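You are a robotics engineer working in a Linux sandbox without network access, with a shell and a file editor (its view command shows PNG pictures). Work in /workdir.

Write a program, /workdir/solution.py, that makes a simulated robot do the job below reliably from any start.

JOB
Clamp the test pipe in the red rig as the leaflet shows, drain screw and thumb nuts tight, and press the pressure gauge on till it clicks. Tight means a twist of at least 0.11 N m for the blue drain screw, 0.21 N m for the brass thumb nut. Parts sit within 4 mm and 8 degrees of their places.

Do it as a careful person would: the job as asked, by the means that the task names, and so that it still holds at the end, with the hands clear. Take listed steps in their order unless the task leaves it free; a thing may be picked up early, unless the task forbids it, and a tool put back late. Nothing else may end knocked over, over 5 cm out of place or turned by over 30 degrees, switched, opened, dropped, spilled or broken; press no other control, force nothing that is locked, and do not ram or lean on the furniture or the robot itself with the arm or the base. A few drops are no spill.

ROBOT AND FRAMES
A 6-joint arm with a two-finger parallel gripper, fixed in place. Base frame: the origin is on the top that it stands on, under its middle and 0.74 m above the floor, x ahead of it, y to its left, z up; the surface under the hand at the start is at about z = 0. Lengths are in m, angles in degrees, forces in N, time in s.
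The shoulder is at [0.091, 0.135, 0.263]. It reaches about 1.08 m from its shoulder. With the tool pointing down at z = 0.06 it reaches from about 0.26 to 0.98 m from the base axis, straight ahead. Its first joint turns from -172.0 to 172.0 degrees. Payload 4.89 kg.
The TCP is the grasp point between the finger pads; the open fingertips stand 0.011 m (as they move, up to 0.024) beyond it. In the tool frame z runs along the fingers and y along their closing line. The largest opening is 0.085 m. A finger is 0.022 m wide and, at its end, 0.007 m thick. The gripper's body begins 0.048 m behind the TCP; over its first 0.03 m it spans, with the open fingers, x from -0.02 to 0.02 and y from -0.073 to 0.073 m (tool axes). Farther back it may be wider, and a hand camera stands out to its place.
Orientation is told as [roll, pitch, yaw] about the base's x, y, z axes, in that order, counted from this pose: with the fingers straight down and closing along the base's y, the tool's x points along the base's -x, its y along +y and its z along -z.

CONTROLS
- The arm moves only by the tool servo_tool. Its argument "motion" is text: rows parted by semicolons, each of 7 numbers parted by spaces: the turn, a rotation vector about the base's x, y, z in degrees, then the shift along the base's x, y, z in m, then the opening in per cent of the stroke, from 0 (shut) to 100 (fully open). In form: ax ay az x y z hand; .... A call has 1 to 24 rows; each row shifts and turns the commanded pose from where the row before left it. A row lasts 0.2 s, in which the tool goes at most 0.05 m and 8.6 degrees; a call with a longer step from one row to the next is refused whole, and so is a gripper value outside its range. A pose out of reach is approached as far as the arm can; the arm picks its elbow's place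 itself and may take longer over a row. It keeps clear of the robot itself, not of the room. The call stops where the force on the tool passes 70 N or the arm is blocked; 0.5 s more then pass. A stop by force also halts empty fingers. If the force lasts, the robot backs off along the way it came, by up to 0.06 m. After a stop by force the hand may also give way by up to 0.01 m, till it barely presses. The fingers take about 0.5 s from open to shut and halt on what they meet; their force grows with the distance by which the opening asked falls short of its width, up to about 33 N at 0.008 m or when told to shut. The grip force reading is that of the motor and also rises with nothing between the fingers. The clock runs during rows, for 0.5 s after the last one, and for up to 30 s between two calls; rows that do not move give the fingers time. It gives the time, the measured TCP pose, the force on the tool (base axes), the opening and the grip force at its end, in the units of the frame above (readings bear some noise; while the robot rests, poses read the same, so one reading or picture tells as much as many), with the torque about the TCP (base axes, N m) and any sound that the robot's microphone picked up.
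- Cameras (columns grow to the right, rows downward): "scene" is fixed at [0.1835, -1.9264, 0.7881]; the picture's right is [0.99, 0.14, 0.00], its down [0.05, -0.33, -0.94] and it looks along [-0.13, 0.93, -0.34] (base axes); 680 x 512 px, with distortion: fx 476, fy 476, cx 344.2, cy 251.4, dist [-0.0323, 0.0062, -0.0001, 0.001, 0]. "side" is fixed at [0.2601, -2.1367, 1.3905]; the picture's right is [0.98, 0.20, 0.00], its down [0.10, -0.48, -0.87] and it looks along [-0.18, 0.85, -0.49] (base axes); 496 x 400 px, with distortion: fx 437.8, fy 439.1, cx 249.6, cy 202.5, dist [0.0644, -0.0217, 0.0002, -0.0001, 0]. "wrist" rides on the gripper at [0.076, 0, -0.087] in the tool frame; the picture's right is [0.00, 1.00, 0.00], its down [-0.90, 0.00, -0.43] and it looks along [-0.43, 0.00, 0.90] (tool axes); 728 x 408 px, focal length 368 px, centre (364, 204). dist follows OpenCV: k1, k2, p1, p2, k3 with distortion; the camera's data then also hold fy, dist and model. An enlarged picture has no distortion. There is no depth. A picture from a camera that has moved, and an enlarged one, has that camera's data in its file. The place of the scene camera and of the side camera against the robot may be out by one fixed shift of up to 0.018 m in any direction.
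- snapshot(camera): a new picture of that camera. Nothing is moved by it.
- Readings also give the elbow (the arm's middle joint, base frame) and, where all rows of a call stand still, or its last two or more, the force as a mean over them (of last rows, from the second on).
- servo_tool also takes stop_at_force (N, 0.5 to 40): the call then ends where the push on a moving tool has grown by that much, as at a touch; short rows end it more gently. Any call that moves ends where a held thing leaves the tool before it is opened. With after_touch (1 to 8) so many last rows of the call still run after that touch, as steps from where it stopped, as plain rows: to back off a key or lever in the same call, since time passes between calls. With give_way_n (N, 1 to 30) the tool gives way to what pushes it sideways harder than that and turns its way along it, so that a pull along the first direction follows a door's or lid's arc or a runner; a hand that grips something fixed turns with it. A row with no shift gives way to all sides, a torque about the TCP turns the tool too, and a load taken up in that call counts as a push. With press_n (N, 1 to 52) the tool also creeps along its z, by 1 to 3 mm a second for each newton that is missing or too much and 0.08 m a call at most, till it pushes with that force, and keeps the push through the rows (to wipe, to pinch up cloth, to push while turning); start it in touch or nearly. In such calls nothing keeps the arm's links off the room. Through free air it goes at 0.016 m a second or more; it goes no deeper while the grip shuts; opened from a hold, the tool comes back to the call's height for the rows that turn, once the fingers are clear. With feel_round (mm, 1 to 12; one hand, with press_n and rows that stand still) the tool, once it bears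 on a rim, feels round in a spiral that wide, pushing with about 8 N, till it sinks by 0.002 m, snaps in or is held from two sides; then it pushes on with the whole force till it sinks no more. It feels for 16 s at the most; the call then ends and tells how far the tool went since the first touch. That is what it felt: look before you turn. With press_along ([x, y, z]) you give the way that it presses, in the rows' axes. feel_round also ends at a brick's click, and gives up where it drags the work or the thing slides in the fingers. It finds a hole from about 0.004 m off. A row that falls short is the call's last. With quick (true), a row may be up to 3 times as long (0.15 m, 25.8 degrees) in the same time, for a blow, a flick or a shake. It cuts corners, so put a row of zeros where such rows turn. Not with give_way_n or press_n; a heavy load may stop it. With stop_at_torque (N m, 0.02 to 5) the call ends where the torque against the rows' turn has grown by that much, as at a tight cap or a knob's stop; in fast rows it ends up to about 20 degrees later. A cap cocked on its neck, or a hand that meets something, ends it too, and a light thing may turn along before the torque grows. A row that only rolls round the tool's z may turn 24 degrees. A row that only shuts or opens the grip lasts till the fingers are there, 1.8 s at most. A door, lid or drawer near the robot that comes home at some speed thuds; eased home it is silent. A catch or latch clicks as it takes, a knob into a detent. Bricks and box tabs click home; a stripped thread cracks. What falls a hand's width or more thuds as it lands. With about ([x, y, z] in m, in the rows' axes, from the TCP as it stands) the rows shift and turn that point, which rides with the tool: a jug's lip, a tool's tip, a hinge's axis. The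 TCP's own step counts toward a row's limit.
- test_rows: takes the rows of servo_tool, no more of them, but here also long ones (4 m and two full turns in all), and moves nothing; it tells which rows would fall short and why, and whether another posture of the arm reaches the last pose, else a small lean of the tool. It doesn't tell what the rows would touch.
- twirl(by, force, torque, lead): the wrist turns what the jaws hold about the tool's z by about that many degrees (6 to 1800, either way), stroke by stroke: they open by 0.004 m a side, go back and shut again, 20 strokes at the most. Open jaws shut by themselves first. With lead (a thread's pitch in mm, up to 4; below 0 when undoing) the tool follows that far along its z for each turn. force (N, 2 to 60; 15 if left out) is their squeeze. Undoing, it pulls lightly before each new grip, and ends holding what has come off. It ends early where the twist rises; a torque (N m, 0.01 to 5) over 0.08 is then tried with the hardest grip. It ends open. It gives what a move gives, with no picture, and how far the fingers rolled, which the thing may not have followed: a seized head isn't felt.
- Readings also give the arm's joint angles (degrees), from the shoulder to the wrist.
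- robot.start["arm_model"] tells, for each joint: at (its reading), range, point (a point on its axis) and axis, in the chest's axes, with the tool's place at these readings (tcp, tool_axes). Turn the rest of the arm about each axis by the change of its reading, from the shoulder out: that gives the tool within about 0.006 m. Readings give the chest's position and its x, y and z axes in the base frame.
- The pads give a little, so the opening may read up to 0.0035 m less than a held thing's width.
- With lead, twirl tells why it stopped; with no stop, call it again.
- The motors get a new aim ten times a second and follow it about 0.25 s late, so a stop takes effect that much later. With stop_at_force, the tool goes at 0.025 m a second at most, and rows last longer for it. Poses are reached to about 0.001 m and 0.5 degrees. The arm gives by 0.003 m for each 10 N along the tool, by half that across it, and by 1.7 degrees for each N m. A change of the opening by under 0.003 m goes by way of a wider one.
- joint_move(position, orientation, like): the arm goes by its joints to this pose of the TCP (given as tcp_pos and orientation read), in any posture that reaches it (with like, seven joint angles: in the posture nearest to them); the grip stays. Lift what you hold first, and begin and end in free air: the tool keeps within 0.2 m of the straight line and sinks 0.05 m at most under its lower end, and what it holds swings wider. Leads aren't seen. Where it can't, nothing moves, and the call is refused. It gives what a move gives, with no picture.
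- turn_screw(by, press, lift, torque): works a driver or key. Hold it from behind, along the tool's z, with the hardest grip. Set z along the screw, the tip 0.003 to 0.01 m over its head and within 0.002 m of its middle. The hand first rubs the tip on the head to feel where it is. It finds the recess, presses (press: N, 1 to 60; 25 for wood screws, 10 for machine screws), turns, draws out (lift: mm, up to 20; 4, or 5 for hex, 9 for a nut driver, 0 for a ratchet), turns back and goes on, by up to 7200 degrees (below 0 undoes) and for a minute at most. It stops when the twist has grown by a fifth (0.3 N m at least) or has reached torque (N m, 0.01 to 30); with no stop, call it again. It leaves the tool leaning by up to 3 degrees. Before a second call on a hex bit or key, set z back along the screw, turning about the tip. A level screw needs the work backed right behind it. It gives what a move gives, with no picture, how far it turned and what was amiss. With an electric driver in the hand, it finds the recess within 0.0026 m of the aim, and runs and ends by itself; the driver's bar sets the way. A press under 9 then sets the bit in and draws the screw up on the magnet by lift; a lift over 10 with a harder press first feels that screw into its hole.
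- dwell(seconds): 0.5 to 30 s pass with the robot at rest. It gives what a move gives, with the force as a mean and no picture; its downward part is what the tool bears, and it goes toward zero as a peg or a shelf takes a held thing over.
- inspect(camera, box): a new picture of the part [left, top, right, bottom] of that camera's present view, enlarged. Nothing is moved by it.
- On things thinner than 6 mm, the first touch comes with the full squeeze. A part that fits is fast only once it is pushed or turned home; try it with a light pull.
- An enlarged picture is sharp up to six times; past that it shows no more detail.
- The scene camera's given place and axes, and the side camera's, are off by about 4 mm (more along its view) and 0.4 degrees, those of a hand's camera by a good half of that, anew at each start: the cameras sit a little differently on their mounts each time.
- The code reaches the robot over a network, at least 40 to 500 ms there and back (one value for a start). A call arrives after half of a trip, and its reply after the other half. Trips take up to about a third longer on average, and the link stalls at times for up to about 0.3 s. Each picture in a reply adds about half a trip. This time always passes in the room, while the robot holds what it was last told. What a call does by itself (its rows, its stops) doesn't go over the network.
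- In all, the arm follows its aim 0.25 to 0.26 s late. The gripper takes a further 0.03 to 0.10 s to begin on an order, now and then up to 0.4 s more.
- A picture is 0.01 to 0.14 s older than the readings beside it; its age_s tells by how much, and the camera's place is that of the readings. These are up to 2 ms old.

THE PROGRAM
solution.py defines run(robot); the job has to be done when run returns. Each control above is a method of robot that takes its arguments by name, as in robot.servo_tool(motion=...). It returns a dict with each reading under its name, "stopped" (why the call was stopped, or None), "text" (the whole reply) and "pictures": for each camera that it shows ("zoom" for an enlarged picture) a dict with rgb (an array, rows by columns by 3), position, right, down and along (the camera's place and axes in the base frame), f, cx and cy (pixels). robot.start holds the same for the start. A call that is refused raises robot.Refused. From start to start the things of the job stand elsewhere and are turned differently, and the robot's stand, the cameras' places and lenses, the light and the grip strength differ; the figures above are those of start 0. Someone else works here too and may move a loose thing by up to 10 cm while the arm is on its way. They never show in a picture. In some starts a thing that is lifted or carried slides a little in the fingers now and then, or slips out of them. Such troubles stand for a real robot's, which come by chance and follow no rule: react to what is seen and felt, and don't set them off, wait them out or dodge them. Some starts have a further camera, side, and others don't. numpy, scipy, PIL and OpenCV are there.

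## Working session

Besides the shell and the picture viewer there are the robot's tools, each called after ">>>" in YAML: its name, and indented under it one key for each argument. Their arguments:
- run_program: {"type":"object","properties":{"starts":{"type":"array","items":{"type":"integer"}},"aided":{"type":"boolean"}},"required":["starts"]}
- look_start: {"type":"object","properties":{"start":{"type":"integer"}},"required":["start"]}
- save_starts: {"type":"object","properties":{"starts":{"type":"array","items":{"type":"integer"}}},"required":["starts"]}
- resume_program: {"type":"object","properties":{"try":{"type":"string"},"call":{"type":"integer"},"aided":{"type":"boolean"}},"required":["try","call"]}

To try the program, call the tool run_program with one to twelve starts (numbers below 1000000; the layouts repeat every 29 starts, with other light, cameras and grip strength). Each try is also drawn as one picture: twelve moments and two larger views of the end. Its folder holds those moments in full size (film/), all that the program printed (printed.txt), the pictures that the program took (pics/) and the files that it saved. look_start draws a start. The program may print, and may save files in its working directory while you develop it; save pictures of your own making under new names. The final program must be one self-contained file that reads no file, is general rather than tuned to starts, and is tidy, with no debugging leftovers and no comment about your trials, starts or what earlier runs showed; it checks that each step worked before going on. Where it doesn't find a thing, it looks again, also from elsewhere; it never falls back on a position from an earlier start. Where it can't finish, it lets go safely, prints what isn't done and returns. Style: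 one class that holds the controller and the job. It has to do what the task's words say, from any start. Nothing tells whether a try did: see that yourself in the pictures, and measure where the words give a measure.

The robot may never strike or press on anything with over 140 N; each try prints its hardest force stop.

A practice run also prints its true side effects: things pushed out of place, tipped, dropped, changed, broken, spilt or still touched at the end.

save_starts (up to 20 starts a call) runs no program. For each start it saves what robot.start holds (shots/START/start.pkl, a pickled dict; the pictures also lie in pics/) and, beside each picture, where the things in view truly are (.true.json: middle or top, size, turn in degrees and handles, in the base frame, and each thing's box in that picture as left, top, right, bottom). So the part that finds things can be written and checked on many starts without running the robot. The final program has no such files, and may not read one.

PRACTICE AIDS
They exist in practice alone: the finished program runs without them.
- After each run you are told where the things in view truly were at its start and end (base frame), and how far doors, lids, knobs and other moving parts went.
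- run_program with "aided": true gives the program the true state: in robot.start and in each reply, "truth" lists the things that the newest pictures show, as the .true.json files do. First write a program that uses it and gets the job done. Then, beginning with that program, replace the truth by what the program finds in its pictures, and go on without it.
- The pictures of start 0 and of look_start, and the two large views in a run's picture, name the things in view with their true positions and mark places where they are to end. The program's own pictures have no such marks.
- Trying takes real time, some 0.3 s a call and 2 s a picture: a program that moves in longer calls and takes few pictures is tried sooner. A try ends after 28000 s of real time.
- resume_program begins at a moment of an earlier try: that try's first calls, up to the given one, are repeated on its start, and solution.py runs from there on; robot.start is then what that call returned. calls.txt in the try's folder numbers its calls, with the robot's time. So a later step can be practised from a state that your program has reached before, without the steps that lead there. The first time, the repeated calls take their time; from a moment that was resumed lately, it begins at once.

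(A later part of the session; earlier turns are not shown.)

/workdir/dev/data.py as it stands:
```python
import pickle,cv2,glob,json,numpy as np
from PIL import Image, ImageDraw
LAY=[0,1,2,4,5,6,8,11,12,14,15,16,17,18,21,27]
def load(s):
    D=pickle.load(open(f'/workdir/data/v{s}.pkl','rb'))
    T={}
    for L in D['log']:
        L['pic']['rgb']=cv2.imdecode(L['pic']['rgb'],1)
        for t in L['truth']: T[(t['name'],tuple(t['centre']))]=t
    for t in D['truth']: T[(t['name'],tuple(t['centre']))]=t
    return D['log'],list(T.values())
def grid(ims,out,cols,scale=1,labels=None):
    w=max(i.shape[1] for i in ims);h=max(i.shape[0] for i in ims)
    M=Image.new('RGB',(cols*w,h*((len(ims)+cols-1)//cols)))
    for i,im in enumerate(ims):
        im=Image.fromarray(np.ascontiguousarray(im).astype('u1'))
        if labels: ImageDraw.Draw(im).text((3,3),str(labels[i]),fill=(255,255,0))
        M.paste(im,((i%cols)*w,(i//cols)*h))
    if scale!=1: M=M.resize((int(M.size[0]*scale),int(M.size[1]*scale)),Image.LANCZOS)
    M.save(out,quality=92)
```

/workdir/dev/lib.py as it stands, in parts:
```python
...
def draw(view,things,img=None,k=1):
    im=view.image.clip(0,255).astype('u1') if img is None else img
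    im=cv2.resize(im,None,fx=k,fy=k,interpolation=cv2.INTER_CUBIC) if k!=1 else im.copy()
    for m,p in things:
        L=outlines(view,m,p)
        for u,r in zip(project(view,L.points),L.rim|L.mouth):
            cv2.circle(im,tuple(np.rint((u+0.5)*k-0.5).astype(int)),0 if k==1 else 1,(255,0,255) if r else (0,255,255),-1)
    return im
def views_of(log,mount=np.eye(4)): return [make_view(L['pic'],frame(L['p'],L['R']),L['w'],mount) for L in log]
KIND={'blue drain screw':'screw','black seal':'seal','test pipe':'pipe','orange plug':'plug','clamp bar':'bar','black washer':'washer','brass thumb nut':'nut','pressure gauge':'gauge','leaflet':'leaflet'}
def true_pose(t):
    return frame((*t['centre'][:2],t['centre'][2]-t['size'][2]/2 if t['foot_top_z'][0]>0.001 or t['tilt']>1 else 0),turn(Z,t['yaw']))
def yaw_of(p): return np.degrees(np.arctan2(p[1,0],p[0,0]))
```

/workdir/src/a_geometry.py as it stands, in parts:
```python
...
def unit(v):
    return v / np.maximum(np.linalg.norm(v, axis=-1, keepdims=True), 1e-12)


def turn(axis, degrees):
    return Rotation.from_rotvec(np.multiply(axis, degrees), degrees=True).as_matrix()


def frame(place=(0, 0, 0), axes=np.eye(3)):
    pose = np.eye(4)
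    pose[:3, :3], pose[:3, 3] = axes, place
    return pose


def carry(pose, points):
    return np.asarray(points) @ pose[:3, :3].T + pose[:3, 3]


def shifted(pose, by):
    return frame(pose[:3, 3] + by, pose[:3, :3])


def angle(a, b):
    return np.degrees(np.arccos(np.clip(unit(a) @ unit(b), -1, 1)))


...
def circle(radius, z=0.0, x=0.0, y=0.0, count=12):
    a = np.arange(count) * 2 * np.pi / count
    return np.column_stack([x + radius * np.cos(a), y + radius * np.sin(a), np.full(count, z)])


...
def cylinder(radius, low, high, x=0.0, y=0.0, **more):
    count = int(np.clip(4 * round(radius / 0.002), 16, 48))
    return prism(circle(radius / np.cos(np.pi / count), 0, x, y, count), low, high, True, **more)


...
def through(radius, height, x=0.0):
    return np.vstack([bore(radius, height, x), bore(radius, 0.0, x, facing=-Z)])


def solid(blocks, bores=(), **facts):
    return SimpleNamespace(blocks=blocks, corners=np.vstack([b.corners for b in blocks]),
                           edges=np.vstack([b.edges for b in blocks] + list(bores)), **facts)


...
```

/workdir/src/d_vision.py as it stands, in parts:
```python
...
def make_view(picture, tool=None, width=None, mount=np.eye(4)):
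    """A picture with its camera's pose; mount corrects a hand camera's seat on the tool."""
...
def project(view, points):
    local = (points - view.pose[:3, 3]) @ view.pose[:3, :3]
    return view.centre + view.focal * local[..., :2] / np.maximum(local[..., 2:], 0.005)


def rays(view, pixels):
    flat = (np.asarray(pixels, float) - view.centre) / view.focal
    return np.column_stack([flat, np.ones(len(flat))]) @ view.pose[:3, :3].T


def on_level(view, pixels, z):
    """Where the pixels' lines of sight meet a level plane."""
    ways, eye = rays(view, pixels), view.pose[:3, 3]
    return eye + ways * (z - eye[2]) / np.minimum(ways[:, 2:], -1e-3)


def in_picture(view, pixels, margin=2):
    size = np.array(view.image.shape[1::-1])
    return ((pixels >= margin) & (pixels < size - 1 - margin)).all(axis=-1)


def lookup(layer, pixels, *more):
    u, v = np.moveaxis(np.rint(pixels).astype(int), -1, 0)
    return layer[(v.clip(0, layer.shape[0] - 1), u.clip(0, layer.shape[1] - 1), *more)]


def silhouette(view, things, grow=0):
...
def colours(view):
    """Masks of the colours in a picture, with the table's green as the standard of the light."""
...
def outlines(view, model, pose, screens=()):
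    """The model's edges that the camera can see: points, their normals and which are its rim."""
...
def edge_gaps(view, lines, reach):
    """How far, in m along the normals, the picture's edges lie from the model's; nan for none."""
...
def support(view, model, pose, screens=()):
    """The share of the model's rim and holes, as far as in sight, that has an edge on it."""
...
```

View /workdir/view/a.jpg

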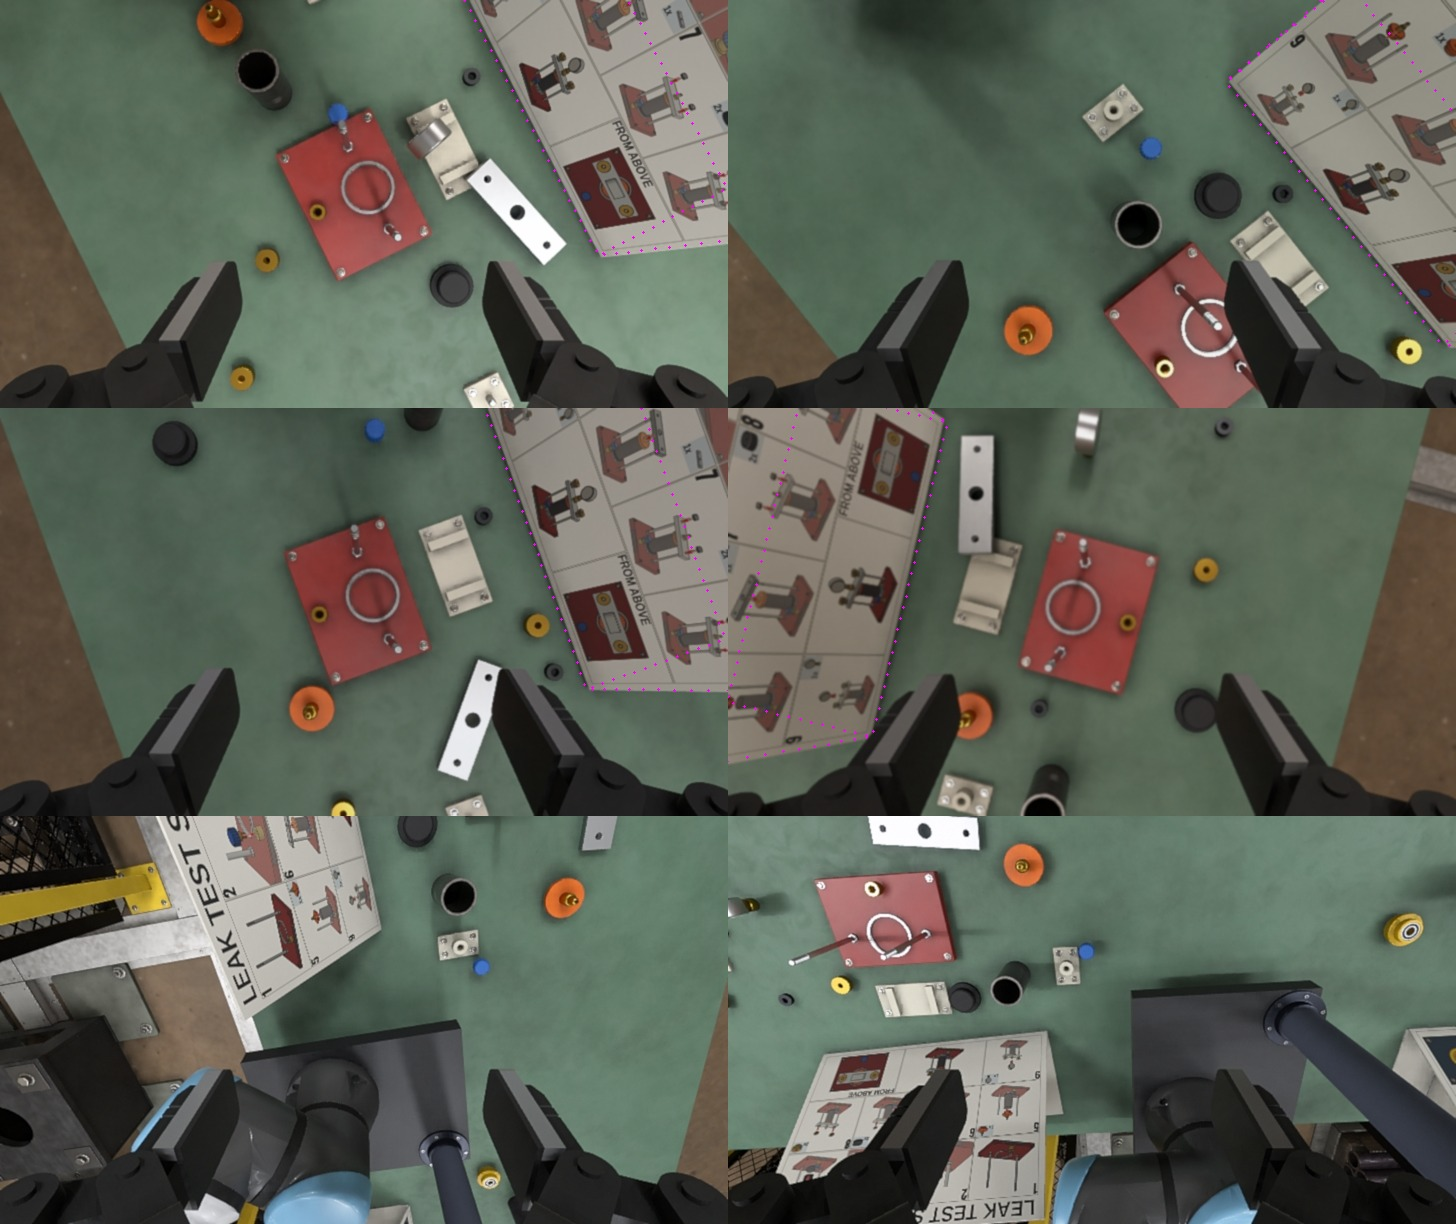

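```bash
cd /workdir; cat > src/e_search.py <<'E'
def shows_table(views, points):
    """Which points of the table some picture shows bare."""
    bare = np.zeros(points.shape[:-1], bool)
    for view in views:
        pixels = project(view, points)
        bare |= in_picture(view, pixels) & lookup(colours(view)["table"], pixels)
    return bare


def find_leaflet(views, rig):
    """The leaflet stands behind the rig, with bare table before its foot and beside its ends."""
    cell, corner = 0.004, np.array([-0.6, 0.0])
    xs, ys = np.meshgrid(corner[0] + cell * np.arange(300), corner[1] + cell * np.arange(150))
    bare = shows_table(views, carry(rig, np.dstack([xs, ys, 0 * xs])))
    marks = [(x, y, sign) for x in np.linspace(-0.2, 0.2, 11)
             for y, sign in ((-0.102, 1), (-0.091, -1), (-0.06, -1))]
    marks += [(side * x, y, sign) for side in (-1, 1) for y in (-0.09, -0.082, -0.074)
              for x, sign in ((0.219, 1), (0.204, -1))]
    marks = np.array(marks)
    places = np.mgrid[-0.24:0.24:0.005, 0.2:0.46:cell].reshape(2, -1).T
    best = (-np.inf, None)
    for yaw in range(-30, 31, 2):
        spots = places[:, None] + marks[:, :2] @ turn(Z, yaw)[:2, :2].T
        score = lookup(bare, (spots - corner) / cell) @ marks[:, 2]
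        if score.max() > best[0]:
            best = (score.max(), rig @ frame((*places[score.argmax()], 0), turn(Z, yaw)))
    return best[1]


def edge_field(view, spread):
    """For each of eight directions, how clear an edge lies near each pixel."""
    gx, gy = (cv2.Sobel(view.image, cv2.CV_32F, *d, scale=0.125) for d in ((1, 0), (0, 1)))
    xx, yy, xy = (gx * gx).sum(axis=2), (gy * gy).sum(axis=2), (gx * gy).sum(axis=2)
    way, size = 0.5 * np.arctan2(2 * xy, xx - yy), np.sqrt(xx + yy)
    clear = np.clip((size - 2) / (size + 4), 0, 1)
    near = cv2.getStructuringElement(cv2.MORPH_ELLIPSE, (2 * spread + 1,) * 2)
    return np.dstack([cv2.dilate(clear * np.cos(way - np.float32(k * np.pi / 8)) ** 8, near)
                      for k in range(8)])


def resting(model, axes):
    """The pose in which the model, turned so, touches the table."""
    return frame((0, 0, -(model.corners @ axes[2]).min()), axes)


def rest_poses(kind):
    yaws = dict(bar=range(0, 180, 5), gauge=range(0, 180, 12)).get(kind, [0])
    return [resting(PARTS[kind], turn(Z, yaw)) for yaw in yaws]


def likeness(view, kind, pose):
    """From 0 to 1, how well the picture shows that part in that pose."""
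    model, masks = PARTS[kind], colours(view)
    lines = outlines(view, model, pose)
    if lines.share < 0.5 or not lines.rim.any():
        return 0.0
    around = project(view, (lines.points + 0.003 * lines.normals)[lines.rim])
    apart = 1 - lookup(masks[model.colour], around).mean() / 2 - lookup(~masks["table"], around).mean() / 4
    colour = lookup(masks[model.colour], project(view, carry(pose, model.skin))).mean()
    return support(view, model, pose) * colour * apart * lines.share ** 0.5


def settle_fit(views, kind, pose):
    slack = (0.01, 0.01, 0.01, 8, 8, 8) if kind == "bar" else (0.01, 0.01, 0.002, 0.1, 0.1, 10)
    reaches = (0.005, 0.004, 0.003, 0.002, 0.001) if kind == "bar" else (0.003, 0.002, 0.001)
    return fit(views, PARTS[kind], pose, slack, reaches)


def find_parts(view, kinds, hidden, poses=rest_poses):
    """The loose parts of those kinds that a picture shows outside the hidden things."""
    masks = colours(view)
    size = view.focal / view.pose[2, 3]
    field = edge_field(view, max(1, round(0.002 * size)))
    top = np.zeros(view.image.shape[:2], np.uint8)
    green = cv2.morphologyEx(masks["table"].astype(np.uint8), cv2.MORPH_OPEN, np.ones((9, 9)))
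    if green.any():
        cv2.fillConvexPoly(top, cv2.convexHull(cv2.findNonZero(green)), 1)
    free = (top > 0) & ~silhouette(view, [*view.screens, *hidden], 1)
    stride, found = max(1, round(0.0022 * size)), []
    for kind in kinds:
        model = PARTS[kind]
        mask = masks[model.colour] & free
        closing = np.ones((round(0.012 * size) | 1,) * 2)
        count, labels = cv2.connectedComponents(cv2.morphologyEx(mask.astype(np.uint8), cv2.MORPH_CLOSE, closing))
        guesses = []
        for label in range(1, count):
            pixels = np.argwhere(labels[::stride, ::stride] == label)[:, ::-1] * stride
            for rest in poses(kind) if len(pixels) > 5 else ():
                skin = carry(rest, model.skin)
                shifts = on_level(view, pixels, skin[:, 2].mean()) - skin.mean(axis=0)
                colour = lookup(mask, project(view, skin + shifts[:, None])).mean(axis=1)
                shifts, colour = shifts[colour > 0.55], colour[colour > 0.55]
                if not len(shifts):
                    continue
                middle = shifts.mean(axis=0)
                lines = outlines(view, model, shifted(rest, middle))
                points, normals = (a[lines.rim | lines.mouth] for a in (lines.points, lines.normals))
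                if len(points) < 10:
                    continue
                across = normals @ view.pose[:3, :2]
                way = np.rint(np.arctan2(across[:, 1], across[:, 0]) * 8 / np.pi).astype(int) % 8
                score = lookup(field, project(view, points - middle + shifts[:, None]), way).mean(axis=1)
                score *= colour
                for _ in range(2):
                    best = score.argmax()
                    guesses.append((score[best], shifted(rest, shifts[best])))
                    score = score * (np.linalg.norm(shifts - shifts[best], axis=1) > 0.015)
        guesses.sort(key=lambda g: -g[0])
        for score, pose in guesses[:8]:
            if score > 0.25:
                pose = settle_fit([view], kind, pose)
                found.append(SimpleNamespace(kind=kind, pose=pose, score=likeness(view, kind, pose)))
    kept = []
    for part in sorted(found, key=lambda p: -p.score):
        if part.score > 0.3 and all(k.kind != part.kind or gap(k.pose, part.pose) > 0.015 for k in kept):
            kept.append(part)
    return kept


E
cat > dev/t4.py <<'E'
exec(open('/workdir/dev/lib.py').read())
RG=pickle.load(open('/workdir/data/rigs.pkl','rb'))
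import collections
TP=collections.defaultdict(list);FP=collections.defaultdict(list);MISS=collections.defaultdict(list);ER=collections.defaultdict(list)
def crop(v,things,pt,half=0.07):
    u=project(v,pt); h=int(half*v.focal/np.linalg.norm(pt-v.pose[:3,3])); k=2
    im=draw(v,things,k=k); c=cv2.getRectSubPix(im,(2*h*k,2*h*k),tuple(map(float,u*k))); return cv2.resize(c,(160,160),interpolation=cv2.INTER_AREA)
for s in (LAY if len(sys.argv)<2 else map(int,sys.argv[1:])):
    log,T=load(s); rig,mount=RG[s]; V=views_of(log,mount); t0=time.time()
    leaf=find_leaflet(V[:7],rig); tl=[true_pose(t) for t in T if t['name']=='leaflet'][0]
    t1=time.time()
    for L,v in zip(log,V):
        F=find_parts(v,list(PARTS),[(RIG,rig),(LEAFLET,leaf)]); used=set()
        for t in T:
            k=KIND[t['name']]
            if k=='leaflet': continue
            p=true_pose(t); m=[f for f in F if f.kind==k and gap(f.pose,p)<0.012]
            if m:
                TP[k].append(m[0].score); used.add(id(m[0])); 
                if L['tag'][6:]==t['name']: ER[k].append([*(m[0].pose[:3,3]-p[:3,3])*1e3,(yaw_of(m[0].pose)-t['yaw']+90)%180-90 if k in('bar','gauge') else 0,angle(m[0].pose[:3,2],Z)-t['tilt']])
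            if outlines(v,PARTS[k],p,[(RIG,rig),(LEAFLET,leaf)]).share>0.9 and (not m or m[0].score<0.55): MISS[k].append((m[0].score if m else 0,s,crop(v,[(PARTS[k],m[0].pose if m else p)],p[:3,3]+[0,0,0.01],0.1 if k=='bar' else 0.06)))
        for f in F:
            if id(f) not in used: FP[f.kind].append((f.score,s,crop(v,[(PARTS[f.kind],f.pose)],f.pose[:3,3]+[0,0,0.01])))
    print(s,'leaf err',((leaf-tl)[:2,3]*1e3).round(),round(yaw_of(leaf)-yaw_of(tl)),'t %.1f %.2f/view'%(t1-t0,(time.time()-t1)/len(V)),end=' | ')
print()
ims=[];lab=[]
for k in PARTS:
    e=np.array(ER[k])
    print(k,'TP',len(TP[k]),np.percentile(TP[k],[5,25,50]).round(2),'weak/miss',len(MISS[k]),'FP',len(FP[k]),np.round(sorted([f[0] for f in FP[k]])[::-1][:6],2),'err sd',e.std(0).round(1),'max',abs(e).max(0).round(1))
    for f in sorted(FP[k],key=lambda f:-f[0])[:5]: ims.append(f[2]); lab.append('FP %s %.2f s%d'%(k,f[0],f[1]))
    for f in sorted(MISS[k],key=lambda f:f[0])[:5]: ims.append(f[2]); lab.append('miss %s %.2f s%d'%(k,f[0],f[1]))
grid(ims,'/workdir/view/a.jpg',10,1,lab)
E
time python3 dev/t4.py; python3 - <<'E'
exec(open('/workdir/dev/lib.py').read())
A,B=[make_view(pickle.load(open(f'/workdir/runs/008_start3/base{i}.pkl','rb'))['pic']) for i in (1,2)]
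def tri(a,b):
    M=0;v=0
    for V,u in((A,a),(B,b)):
        d=unit(rays(V,[u])[0]);P=np.eye(3)-np.outer(d,d);M=M+P;v=v+P@V.pose[:3,3]
    return np.linalg.solve(M,v)
print(tri((461,212),(403,181)),tri((458,204),(403,174)))
for z in (0.06,0.1): print(z,on_level(A,[(245,245),(461,212),(468,340)],z),on_level(B,[(403,181),(594,172),(578,300)],z))
E
```

```text
0 leaf err [7. 4.] 0 t 0.6 1.10/view | 1 leaf err [5. 3.] -1 t 0.3 0.88/view | 2 leaf err [6. 0.] -1 t 0.3 1.08/view | 4 leaf err [8. 1.] 0 t 0.3 1.04/view | 5 leaf err [4. 2.] 1 t 0.4 1.16/view | 6 leaf err [3. 1.] -1 t 0.3 1.03/view | 8 leaf err [-1.  0.] 0 t 0.3 0.91/view | 11 leaf err [ 8. -2.] -1 t 0.3 1.01/view | 12 leaf err [ 4. -0.] -1 t 0.3 1.32/view | 14 leaf err [-10.  15.] 0 t 0.3 1.32/view | 15 leaf err [ 2. -2.] 0 t 0.3 1.02/view | 16 leaf err [2. 2.] 0 t 0.4 0.82/view | 17 leaf err [-5. -6.] 0 t 0.2 0.84/view | 18 leaf err [ 6. -0.] 1 t 0.3 0.90/view | 21 leaf err [ 4. -3.] 0 t 0.3 1.02/view | 27 leaf err [ 9. -3.] -2 t 0.4 1.06/view | 
screw TP 98 [0.34 0.43 0.48] weak/miss 60 FP 0 [] err sd [1.4 1.3 1.8 0.  0. ] max [2.5 2.2 6.5 0.  0. ]
seal TP 121 [0.63 0.8  0.97] weak/miss 1 FP 72 [1. 1. 1. 1. 1. 1.] err sd [0.7 0.8 0.3 0.  0. ] max [1.8 1.9 1.  0.  0. ]
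pipe TP 84 [0.61 0.82 0.88] weak/miss 2 FP 93 [0.55 0.53 0.51 0.49 0.49 0.49] err sd [0.5 0.8 0.7 0.  0. ] max [1. 2. 3. 0. 0.]
plug TP 100 [0.46 0.62 0.74] weak/miss 17 FP 0 [] err sd [0.5 0.6 0.4 0.  0. ] max [1.  1.1 1.1 0.  0. ]
bar TP 138 [0.42 0.63 0.75] weak/miss 8 FP 119 [0.74 0.72 0.7  0.65 0.61 0.61] err sd [2.5 2.8 2.8 0.7 4.9] max [ 7.7  8.8  6.8  2.  10.1]
washer TP 255 [0.64 0.82 0.93] weak/miss 24 FP 57 [0.5  0.41 0.41 0.4  0.39 0.38] err sd [0.8 0.7 0.1 0.  0. ] max [1.6 1.7 0.3 0.  0. ]
nut TP 244 [0.66 0.81 0.91] weak/miss 6 FP 6 [0.51 0.32 0.31 0.31 0.3  0.3 ] err sd [0.6 0.7 0.1 0.  0. ] max [1.5 1.4 0.6 0.  0. ]
gauge TP 86 [0.49 0.68 0.76] weak/miss 10 FP 225 [0.76 0.71 0.59 0.57 0.55 0.55] err sd [0.7 0.5 0.9 1.1 0. ] max [1.5 1.1 3.9 2.2 0. ]
[ 0.1517 -0.2189  0.0924] [ 0.1502 -0.2201  0.0651]
0.06 [[ 0.1342  0.1344  0.06  ]
 [ 0.1334 -0.2256  0.06  ]
 [-0.1476 -0.2227  0.06  ]] [[ 0.149  -0.2058  0.06  ]
 [-0.1418 -0.2041  0.06  ]
 [-0.1653  0.0449  0.06  ]]
0.1 [[ 0.1563  0.1155  0.1   ]
 [ 0.1555 -0.2171  0.1   ]
 [-0.1041 -0.2144  0.1   ]] [[ 0.1526 -0.2222  0.1   ]
 [-0.1161 -0.2206  0.1   ]
 [-0.1378  0.0095  0.1   ]]
real	4m15.666s
user	4m15.732s
sys	0m1.776s
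```

View /workdir/view/a.jpg

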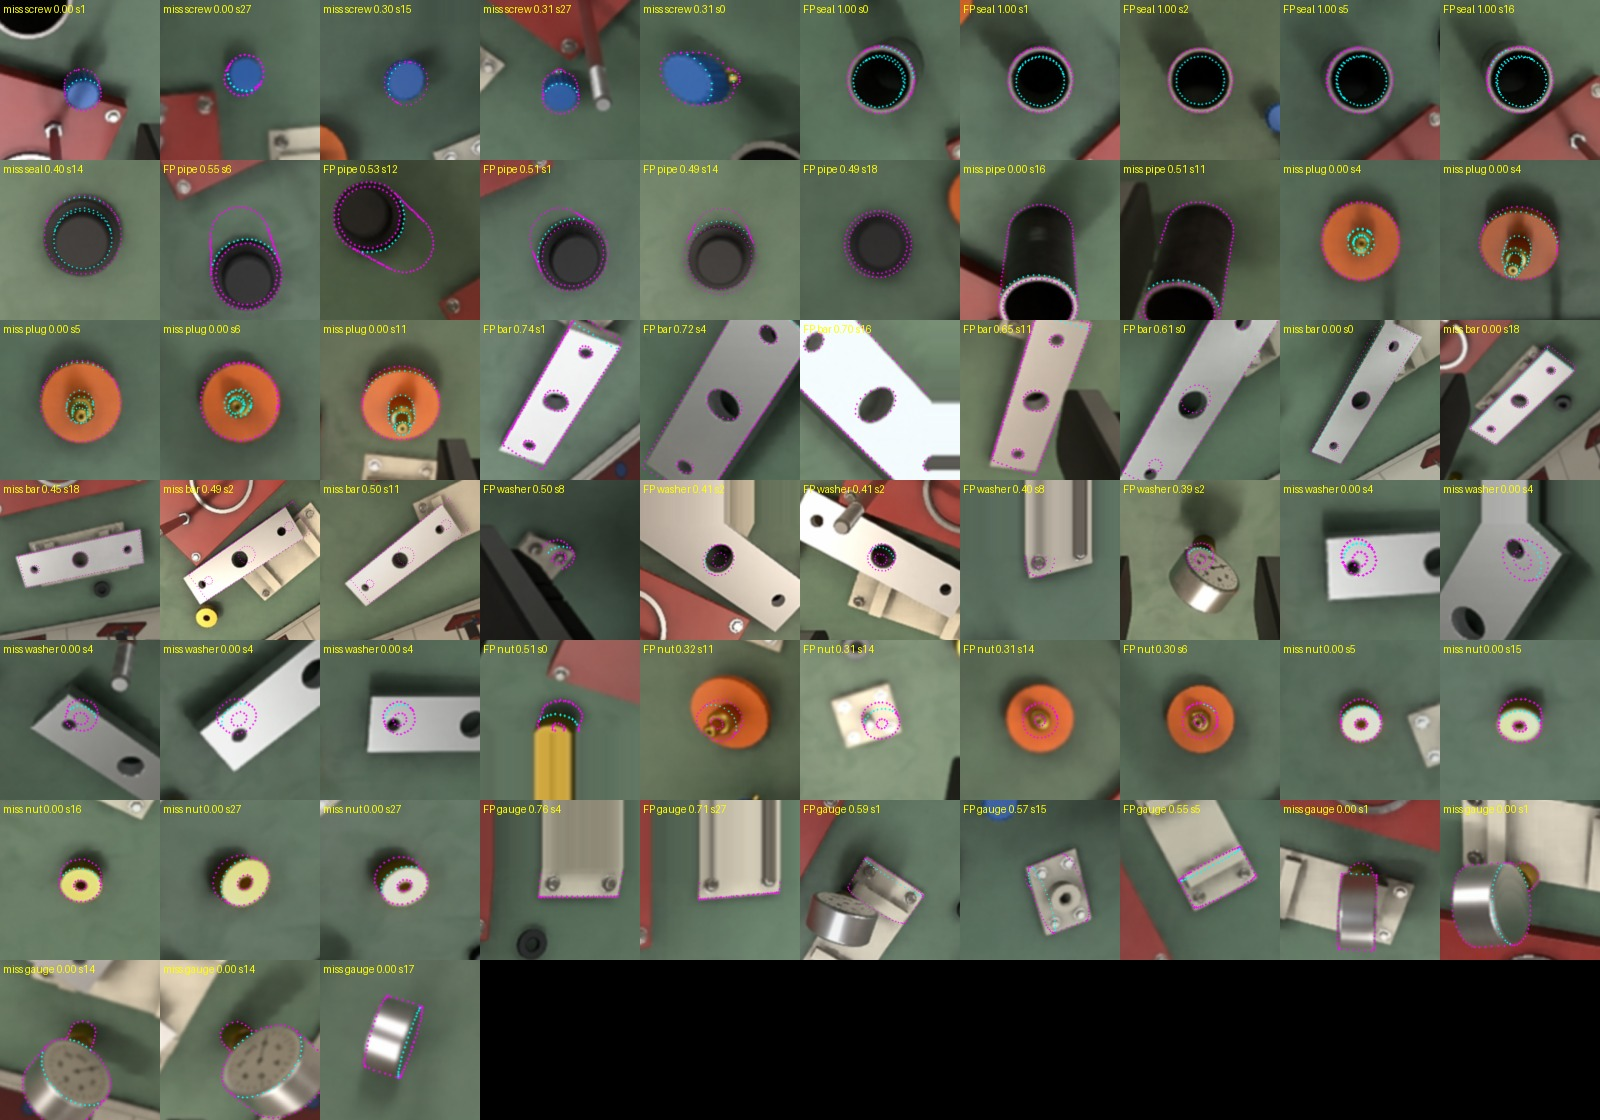

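```bash
cd /workdir; cat > dev/t5.py <<'E'
exec(open('/workdir/dev/lib.py').read())
import collections
RG=pickle.load(open('/workdir/data/rigs.pkl','rb'))
C=collections.defaultdict(list)
for s in LAY:
    log,T=load(s); rig,mount=RG[s]; V=views_of(log,mount)
    for v in V:
        colours(v)
        for t in T:
            k=KIND[t['name']]
            if k=='leaflet' or (k=='washer' and s in(4,21,14,18)): continue
            p=true_pose(t)
            if outlines(v,PARTS[k],p,[(RIG,rig)]).share>0.95:
                sk=PARTS[k].skin if k!='seal' else PARTS[k].skin[:12]
                C[k].append(np.median(lookup(v.balanced,project(v,carry(p,sk))),axis=0))
                if k=='pipe': C['rim'].append(np.median(lookup(v.balanced,project(v,carry(p,circle(0.0228,0.08)))),axis=0))
        pts=carry(rig,np.array([(0.05,-0.05,0.016),(-0.05,-0.05,0.016),(0,0,0.016)])); u=project(v,pts)
        if in_picture(v,u).all() and u[:,1].max()<250: C['rig'].append(np.median(lookup(v.balanced,u),axis=0))
for k,c in C.items():
    c=np.array(c); q=[1,10,50,90,99]
    print(k,len(c),'g',np.percentile(c[:,1],q).round(),'r/g',np.percentile(c[:,0]/(c[:,1]+1),q).round(2),'b/g',np.percentile(c[:,2]/(c[:,1]+1),q).round(2))
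def ld(f,mount):
    d=pickle.load(open(f,'rb')); return make_view(d['pic'],frame(d['p'],d['R']),0.085,mount)
mount=np.eye(4); V=[ld(f,mount) for f in sorted(glob.glob('/workdir/runs/008_start3/cal*.pkl'))]
rig=fit(V,RIG,frame((0.5195,-0.3107,0)),(0.02,0.02,0.0001,0.01,0.01,5),(0.008,0.006,0.004,0.003,0.002,0.0015,0.001,0.001),mount=mount)
print(rig[:3,3],mount[:3,3]*1e3,Rotation.from_matrix(mount[:3,:3]).as_rotvec()*1e3); pickle.dump((rig,mount),open('/workdir/data/rig3.pkl','wb'))
T=json.load(open('/workdir/shots/3/pics/000_scene.true.json'))['things']; ims=[]
for k in PARTS:
    V=[ld(f'/workdir/runs/005_start3/{k}_{w}.pkl',mount) for w in ('top','side')]
    t=min([t for t in T if KIND[t['name']]==k],key=lambda t:np.linalg.norm(project(V[0],np.array(t['centre']))-(364,204)))
    p=fit(V,PARTS[k],true_pose(t),(0.01,0.01,0.003,0.1,0.1,5),(0.003,0.002,0.001,0.001)); print(k,'err',(p-true_pose(t))[:3,3]*1e3,[round(support(v,PARTS[k],p),2) for v in V])
    for v in V: ims.append(draw(v,[(PARTS[k],p)],k=2)[::1,328:-328])
grid([cv2.resize(i,(400,408),interpolation=cv2.INTER_AREA) for i in ims],'/workdir/view/a.jpg',4)
E
python3 dev/t5.py 2>&1 | sed 's/np.float64//g'
```

```text
pipe 64 g [1. 2. 4. 6. 8.] r/g [0.46 0.64 0.79 0.95 0.99] b/g [0.32 0.45 0.57 0.7  0.76]
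rim 64 g [ 81.  98. 131. 170. 198.] r/g [0.86 0.9  0.92 0.94 0.98] b/g [0.86 0.89 0.92 0.94 0.95]
plug 91 g [ 82.  93. 105. 119. 127.] r/g [1.54 1.65 1.78 1.89 1.95] b/g [0.27 0.36 0.48 0.57 0.64]
bar 84 g [143. 160. 224. 258. 283.] r/g [0.85 0.88 0.9  0.91 0.92] b/g [0.91 0.94 0.96 0.98 1.05]
washer 181 g [ 32.  39.  65. 103. 129.] r/g [0.86 0.87 0.88 0.9  0.91] b/g [0.93 0.95 0.98 1.01 1.02]
screw 86 g [ 71.  92. 108. 120. 134.] r/g [0.45 0.49 0.55 0.65 0.7 ] b/g [1.38 1.46 1.62 1.69 1.73]
nut 222 g [ 69.  83. 162. 250. 275.] r/g [0.85 0.89 1.13 1.2  1.22] b/g [0.24 0.27 0.34 0.79 0.99]
rig 97 g [50. 59. 67. 75. 93.] r/g [1.53 1.78 2.09 2.28 2.56] b/g [0.84 0.87 0.89 0.92 0.93]
seal 100 g [46. 48. 54. 59. 63.] r/g [0.88 0.89 0.9  0.91 0.92] b/g [0.94 0.95 0.96 0.97 0.98]
gauge 76 g [ 92. 112. 168. 216. 236.] r/g [0.87 0.89 0.9  0.92 0.94] b/g [0.9  0.92 0.95 0.98 1.02]
[ 0.5199 -0.3109 -0.0001] [ 0.1727  1.2367 -5.7652] [ 3.4041 -2.8682  3.3731]
screw err [ 0.1171 -0.6121  0.3796] [(0.83), (0.63)]
seal err [-0.4373 -0.7502 -0.3474] [(1.0), (0.7)]
pipe err [-0.4215 -0.1641 -0.5535] [(0.72), (0.89)]
plug err [ 0.183  -0.5082 -0.8054] [(1.0), (0.68)]
bar err [-0.0776 -0.1805 -0.6302] [(1.0), (1.0)]
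washer err [ 0.0161 -0.8935 -0.8481] [(1.0), (0.95)]
nut err [ 0.1404 -0.2148 -1.5607] [(0.92), (1.0)]
gauge err [ 0.3908  0.2044 -3.2647] [(0.91), (0.68)]
```

View /workdir/view/a.jpg

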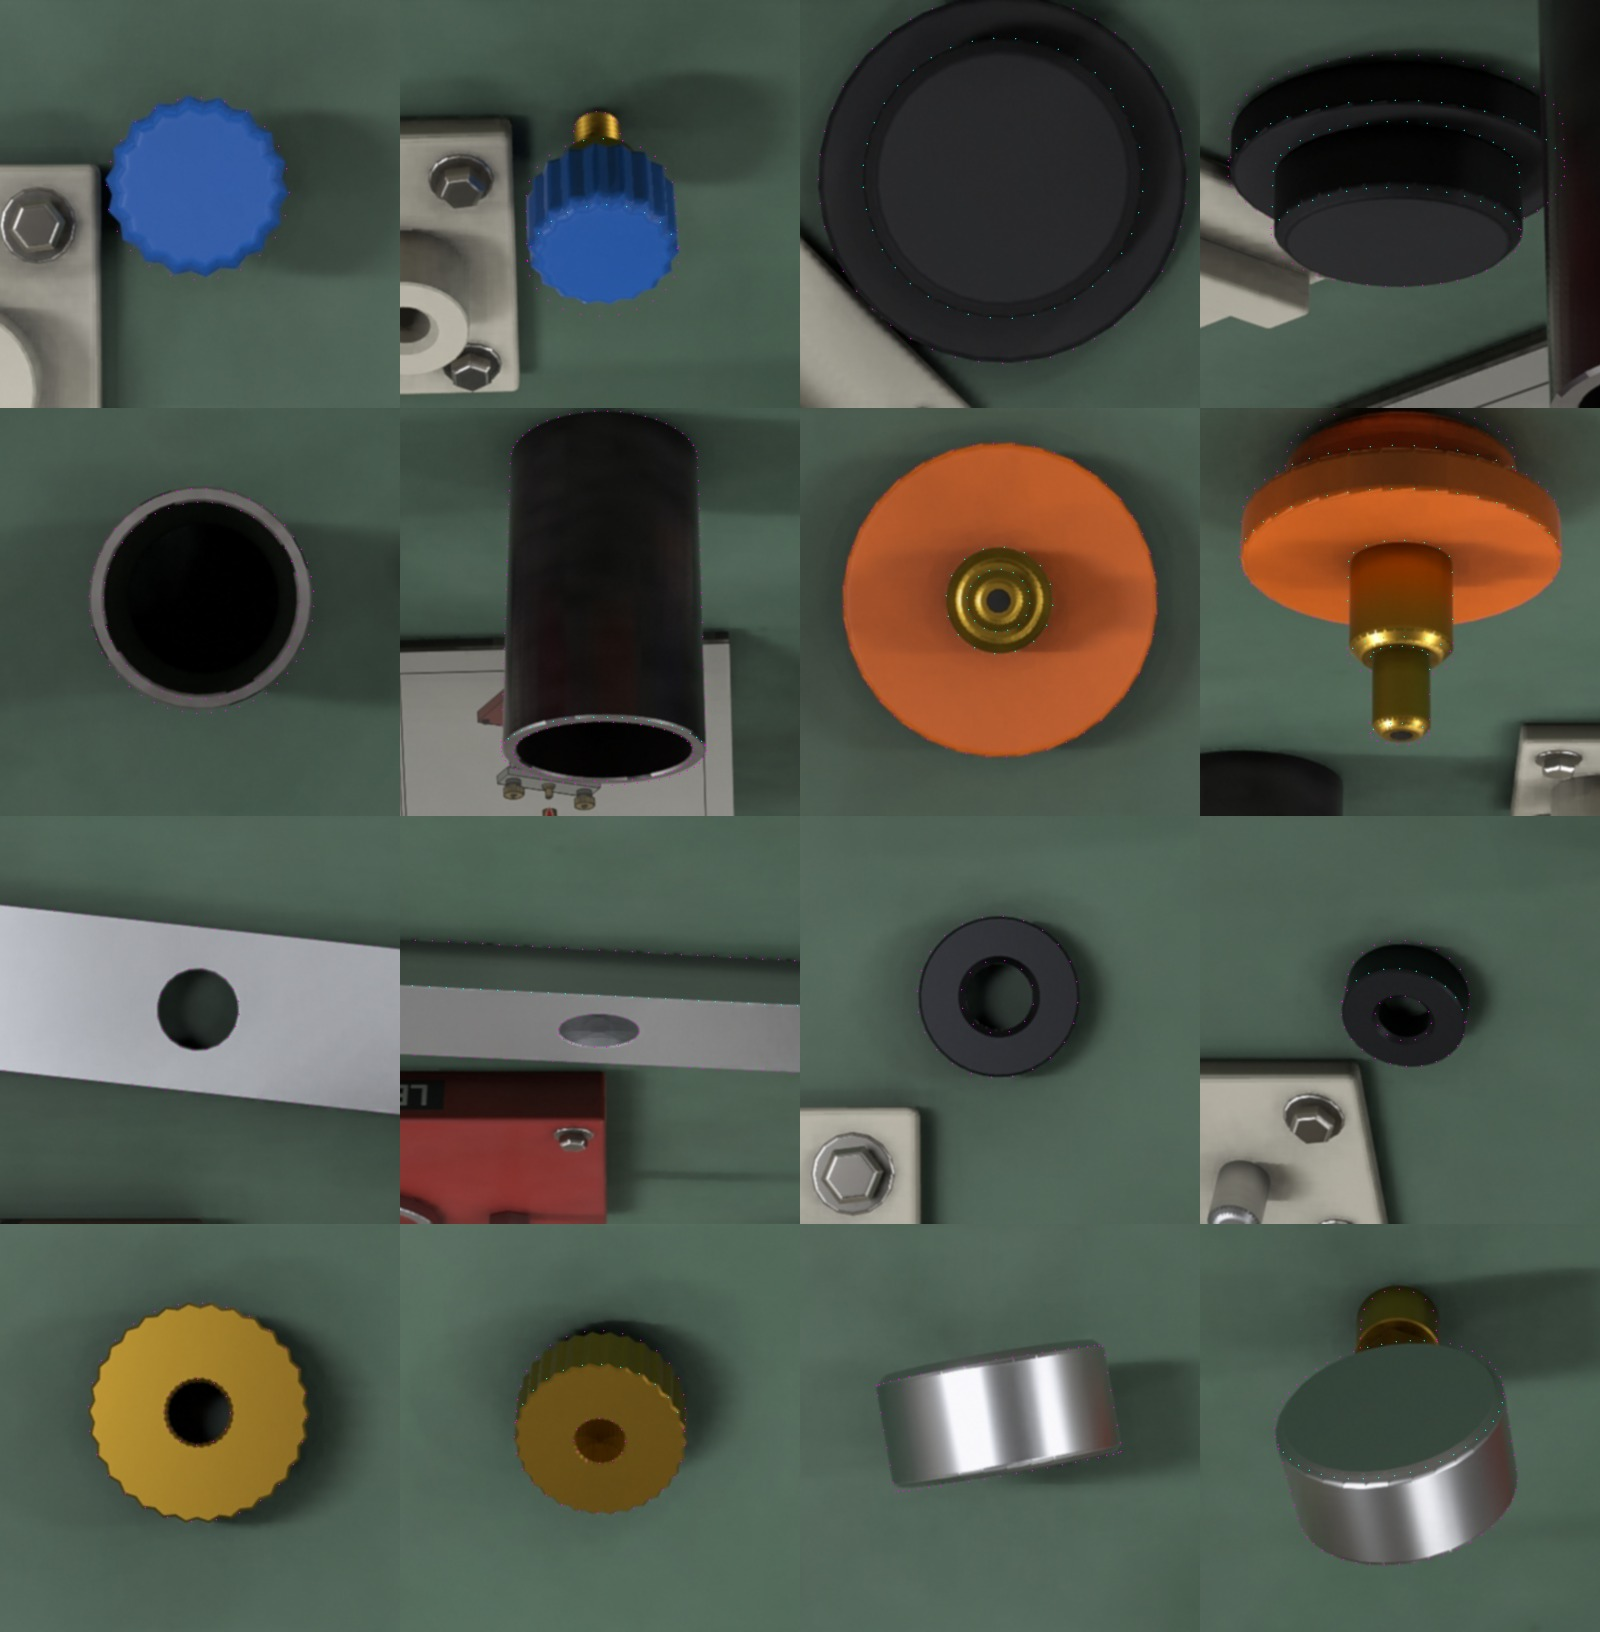

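```bash
cd /workdir; cat > dev/t6.py <<'E'
exec(open('/workdir/dev/lib.py').read())
from scipy.optimize import minimize
rig,mount=pickle.load(open('/workdir/data/rig3.pkl','rb'))
def ld(f,mount):
    d=pickle.load(open(f,'rb')); return make_view(d['pic'],frame(d['p'],d['R']),0.085,mount)
T=json.load(open('/workdir/shots/3/pics/000_scene.true.json'))['things']
M={'screw':(lambda a:solid([cylinder(a[0],0,a[1]),cylinder(a[2],a[1],a[3])]),[4,17,12,33]),
'seal':(lambda a:solid([cylinder(a[0],0,a[1]),cylinder(a[2],a[1],a[3])]),[28,8,20.5,19.5]),
'pipe':(lambda a:solid([cylinder(a[0],0,a[1])],[through(a[2],a[1])]),[24,80,21]),
'plug':(lambda a:solid([cylinder(0.0205,0,a[0]),cylinder(a[1],a[0],a[2]),cylinder(a[3],a[2],a[4]),cylinder(0.005,a[4],a[5])]),[12,28,20,9,37,51]),
'nut':(lambda a:solid([cylinder(0.009,0,a[0]),cylinder(a[1],a[0],a[2])],[through(a[3],a[2])]),[5,14.8,16,4.5]),
'washer':(lambda a:solid([cylinder(a[0],0,a[1])],[through(a[2],a[1])]),[11,8,5]),
'bar':(lambda a:solid([box((-a[0],a[0]),(-a[1],a[1]),(0,0.012))],[through(a[2],0.012),through(a[3],0.012,-a[4]),through(a[3],0.012,a[4])]),[75,20,10,5,58]),
'gauge':(lambda a:solid([cylinder(a[0],0,0.028),cylinder(a[1],-a[2],a[2],pose=frame((0,0,a[3]),turn(X,90)))]),[9,24.5,11.5,50])}
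for k,(mk,a0) in M.items():
    V=[ld(f'/workdir/runs/005_start3/{k}_{w}.pkl',mount) for w in ('top','side')]
    t=min([t for t in T if KIND[t['name']]==k],key=lambda t:np.linalg.norm(project(V[0],np.array(t['centre']))-(364,204)))
    p=shifted(true_pose(t),(0,0,-0.0005)); a=np.array(a0,float)
    def cost(a):
        m=mk(a/1e3); c=[]
        for v in V:
            o,_=edge_gaps(v,outlines(v,m,p),0.0015); o=np.nan_to_num(o,nan=1)*1e3; c.append(np.mean(o**2/(o**2+0.4**2)))
        return sum(c)
    for it in range(3):
        p=fit(V,mk(a/1e3),p,(0.01,0.01,0.00001,0.01,0.01,5),(0.002,0.001))
        for i in range(len(a)):
            ds=np.arange(-1.5,1.6,0.25)/(1+it); a[i]+=ds[np.argmin([cost(a+np.eye(len(a))[i]*d) for d in ds])]
    print(k,a0,a.round(2),round(cost(a),2),(p-true_pose(t))[:2,3]*1e3)
E
python3 dev/t6.py
```

```text
screw [4, 17, 12, 33] [ 3.38 19.04 12.08 31.04] 0.5 [ 0.092  -0.7458]
seal [28, 8, 20.5, 19.5] [27.88  8.54 20.29 19.29] 0.54 [-0.391  -0.7804]
pipe [24, 80, 21] [23.75 79.54 20.88] 0.41 [-0.2111 -0.8179]
plug [12, 28, 20, 9, 37, 51] [12.17 27.92 19.79  8.92 36.17 50.5 ] 0.39 [ 0.1496 -0.5047]
nut [5, 14.8, 16, 4.5] [ 5.25 14.59 15.5   4.46] 0.44 [ 0.05   -0.5086]
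washer [11, 8, 5] [10.88  7.75  5.5 ] 0.26 [-0.0704 -0.8274]
bar [75, 20, 10, 5, 58] [75.   20.    9.88  4.88 58.04] 0.18 [-0.0355 -0.2033]
gauge [9, 24.5, 11.5, 50] [10.08 25.08 10.42 49.96] 0.52 [ 0.3251 -0.1575]
```

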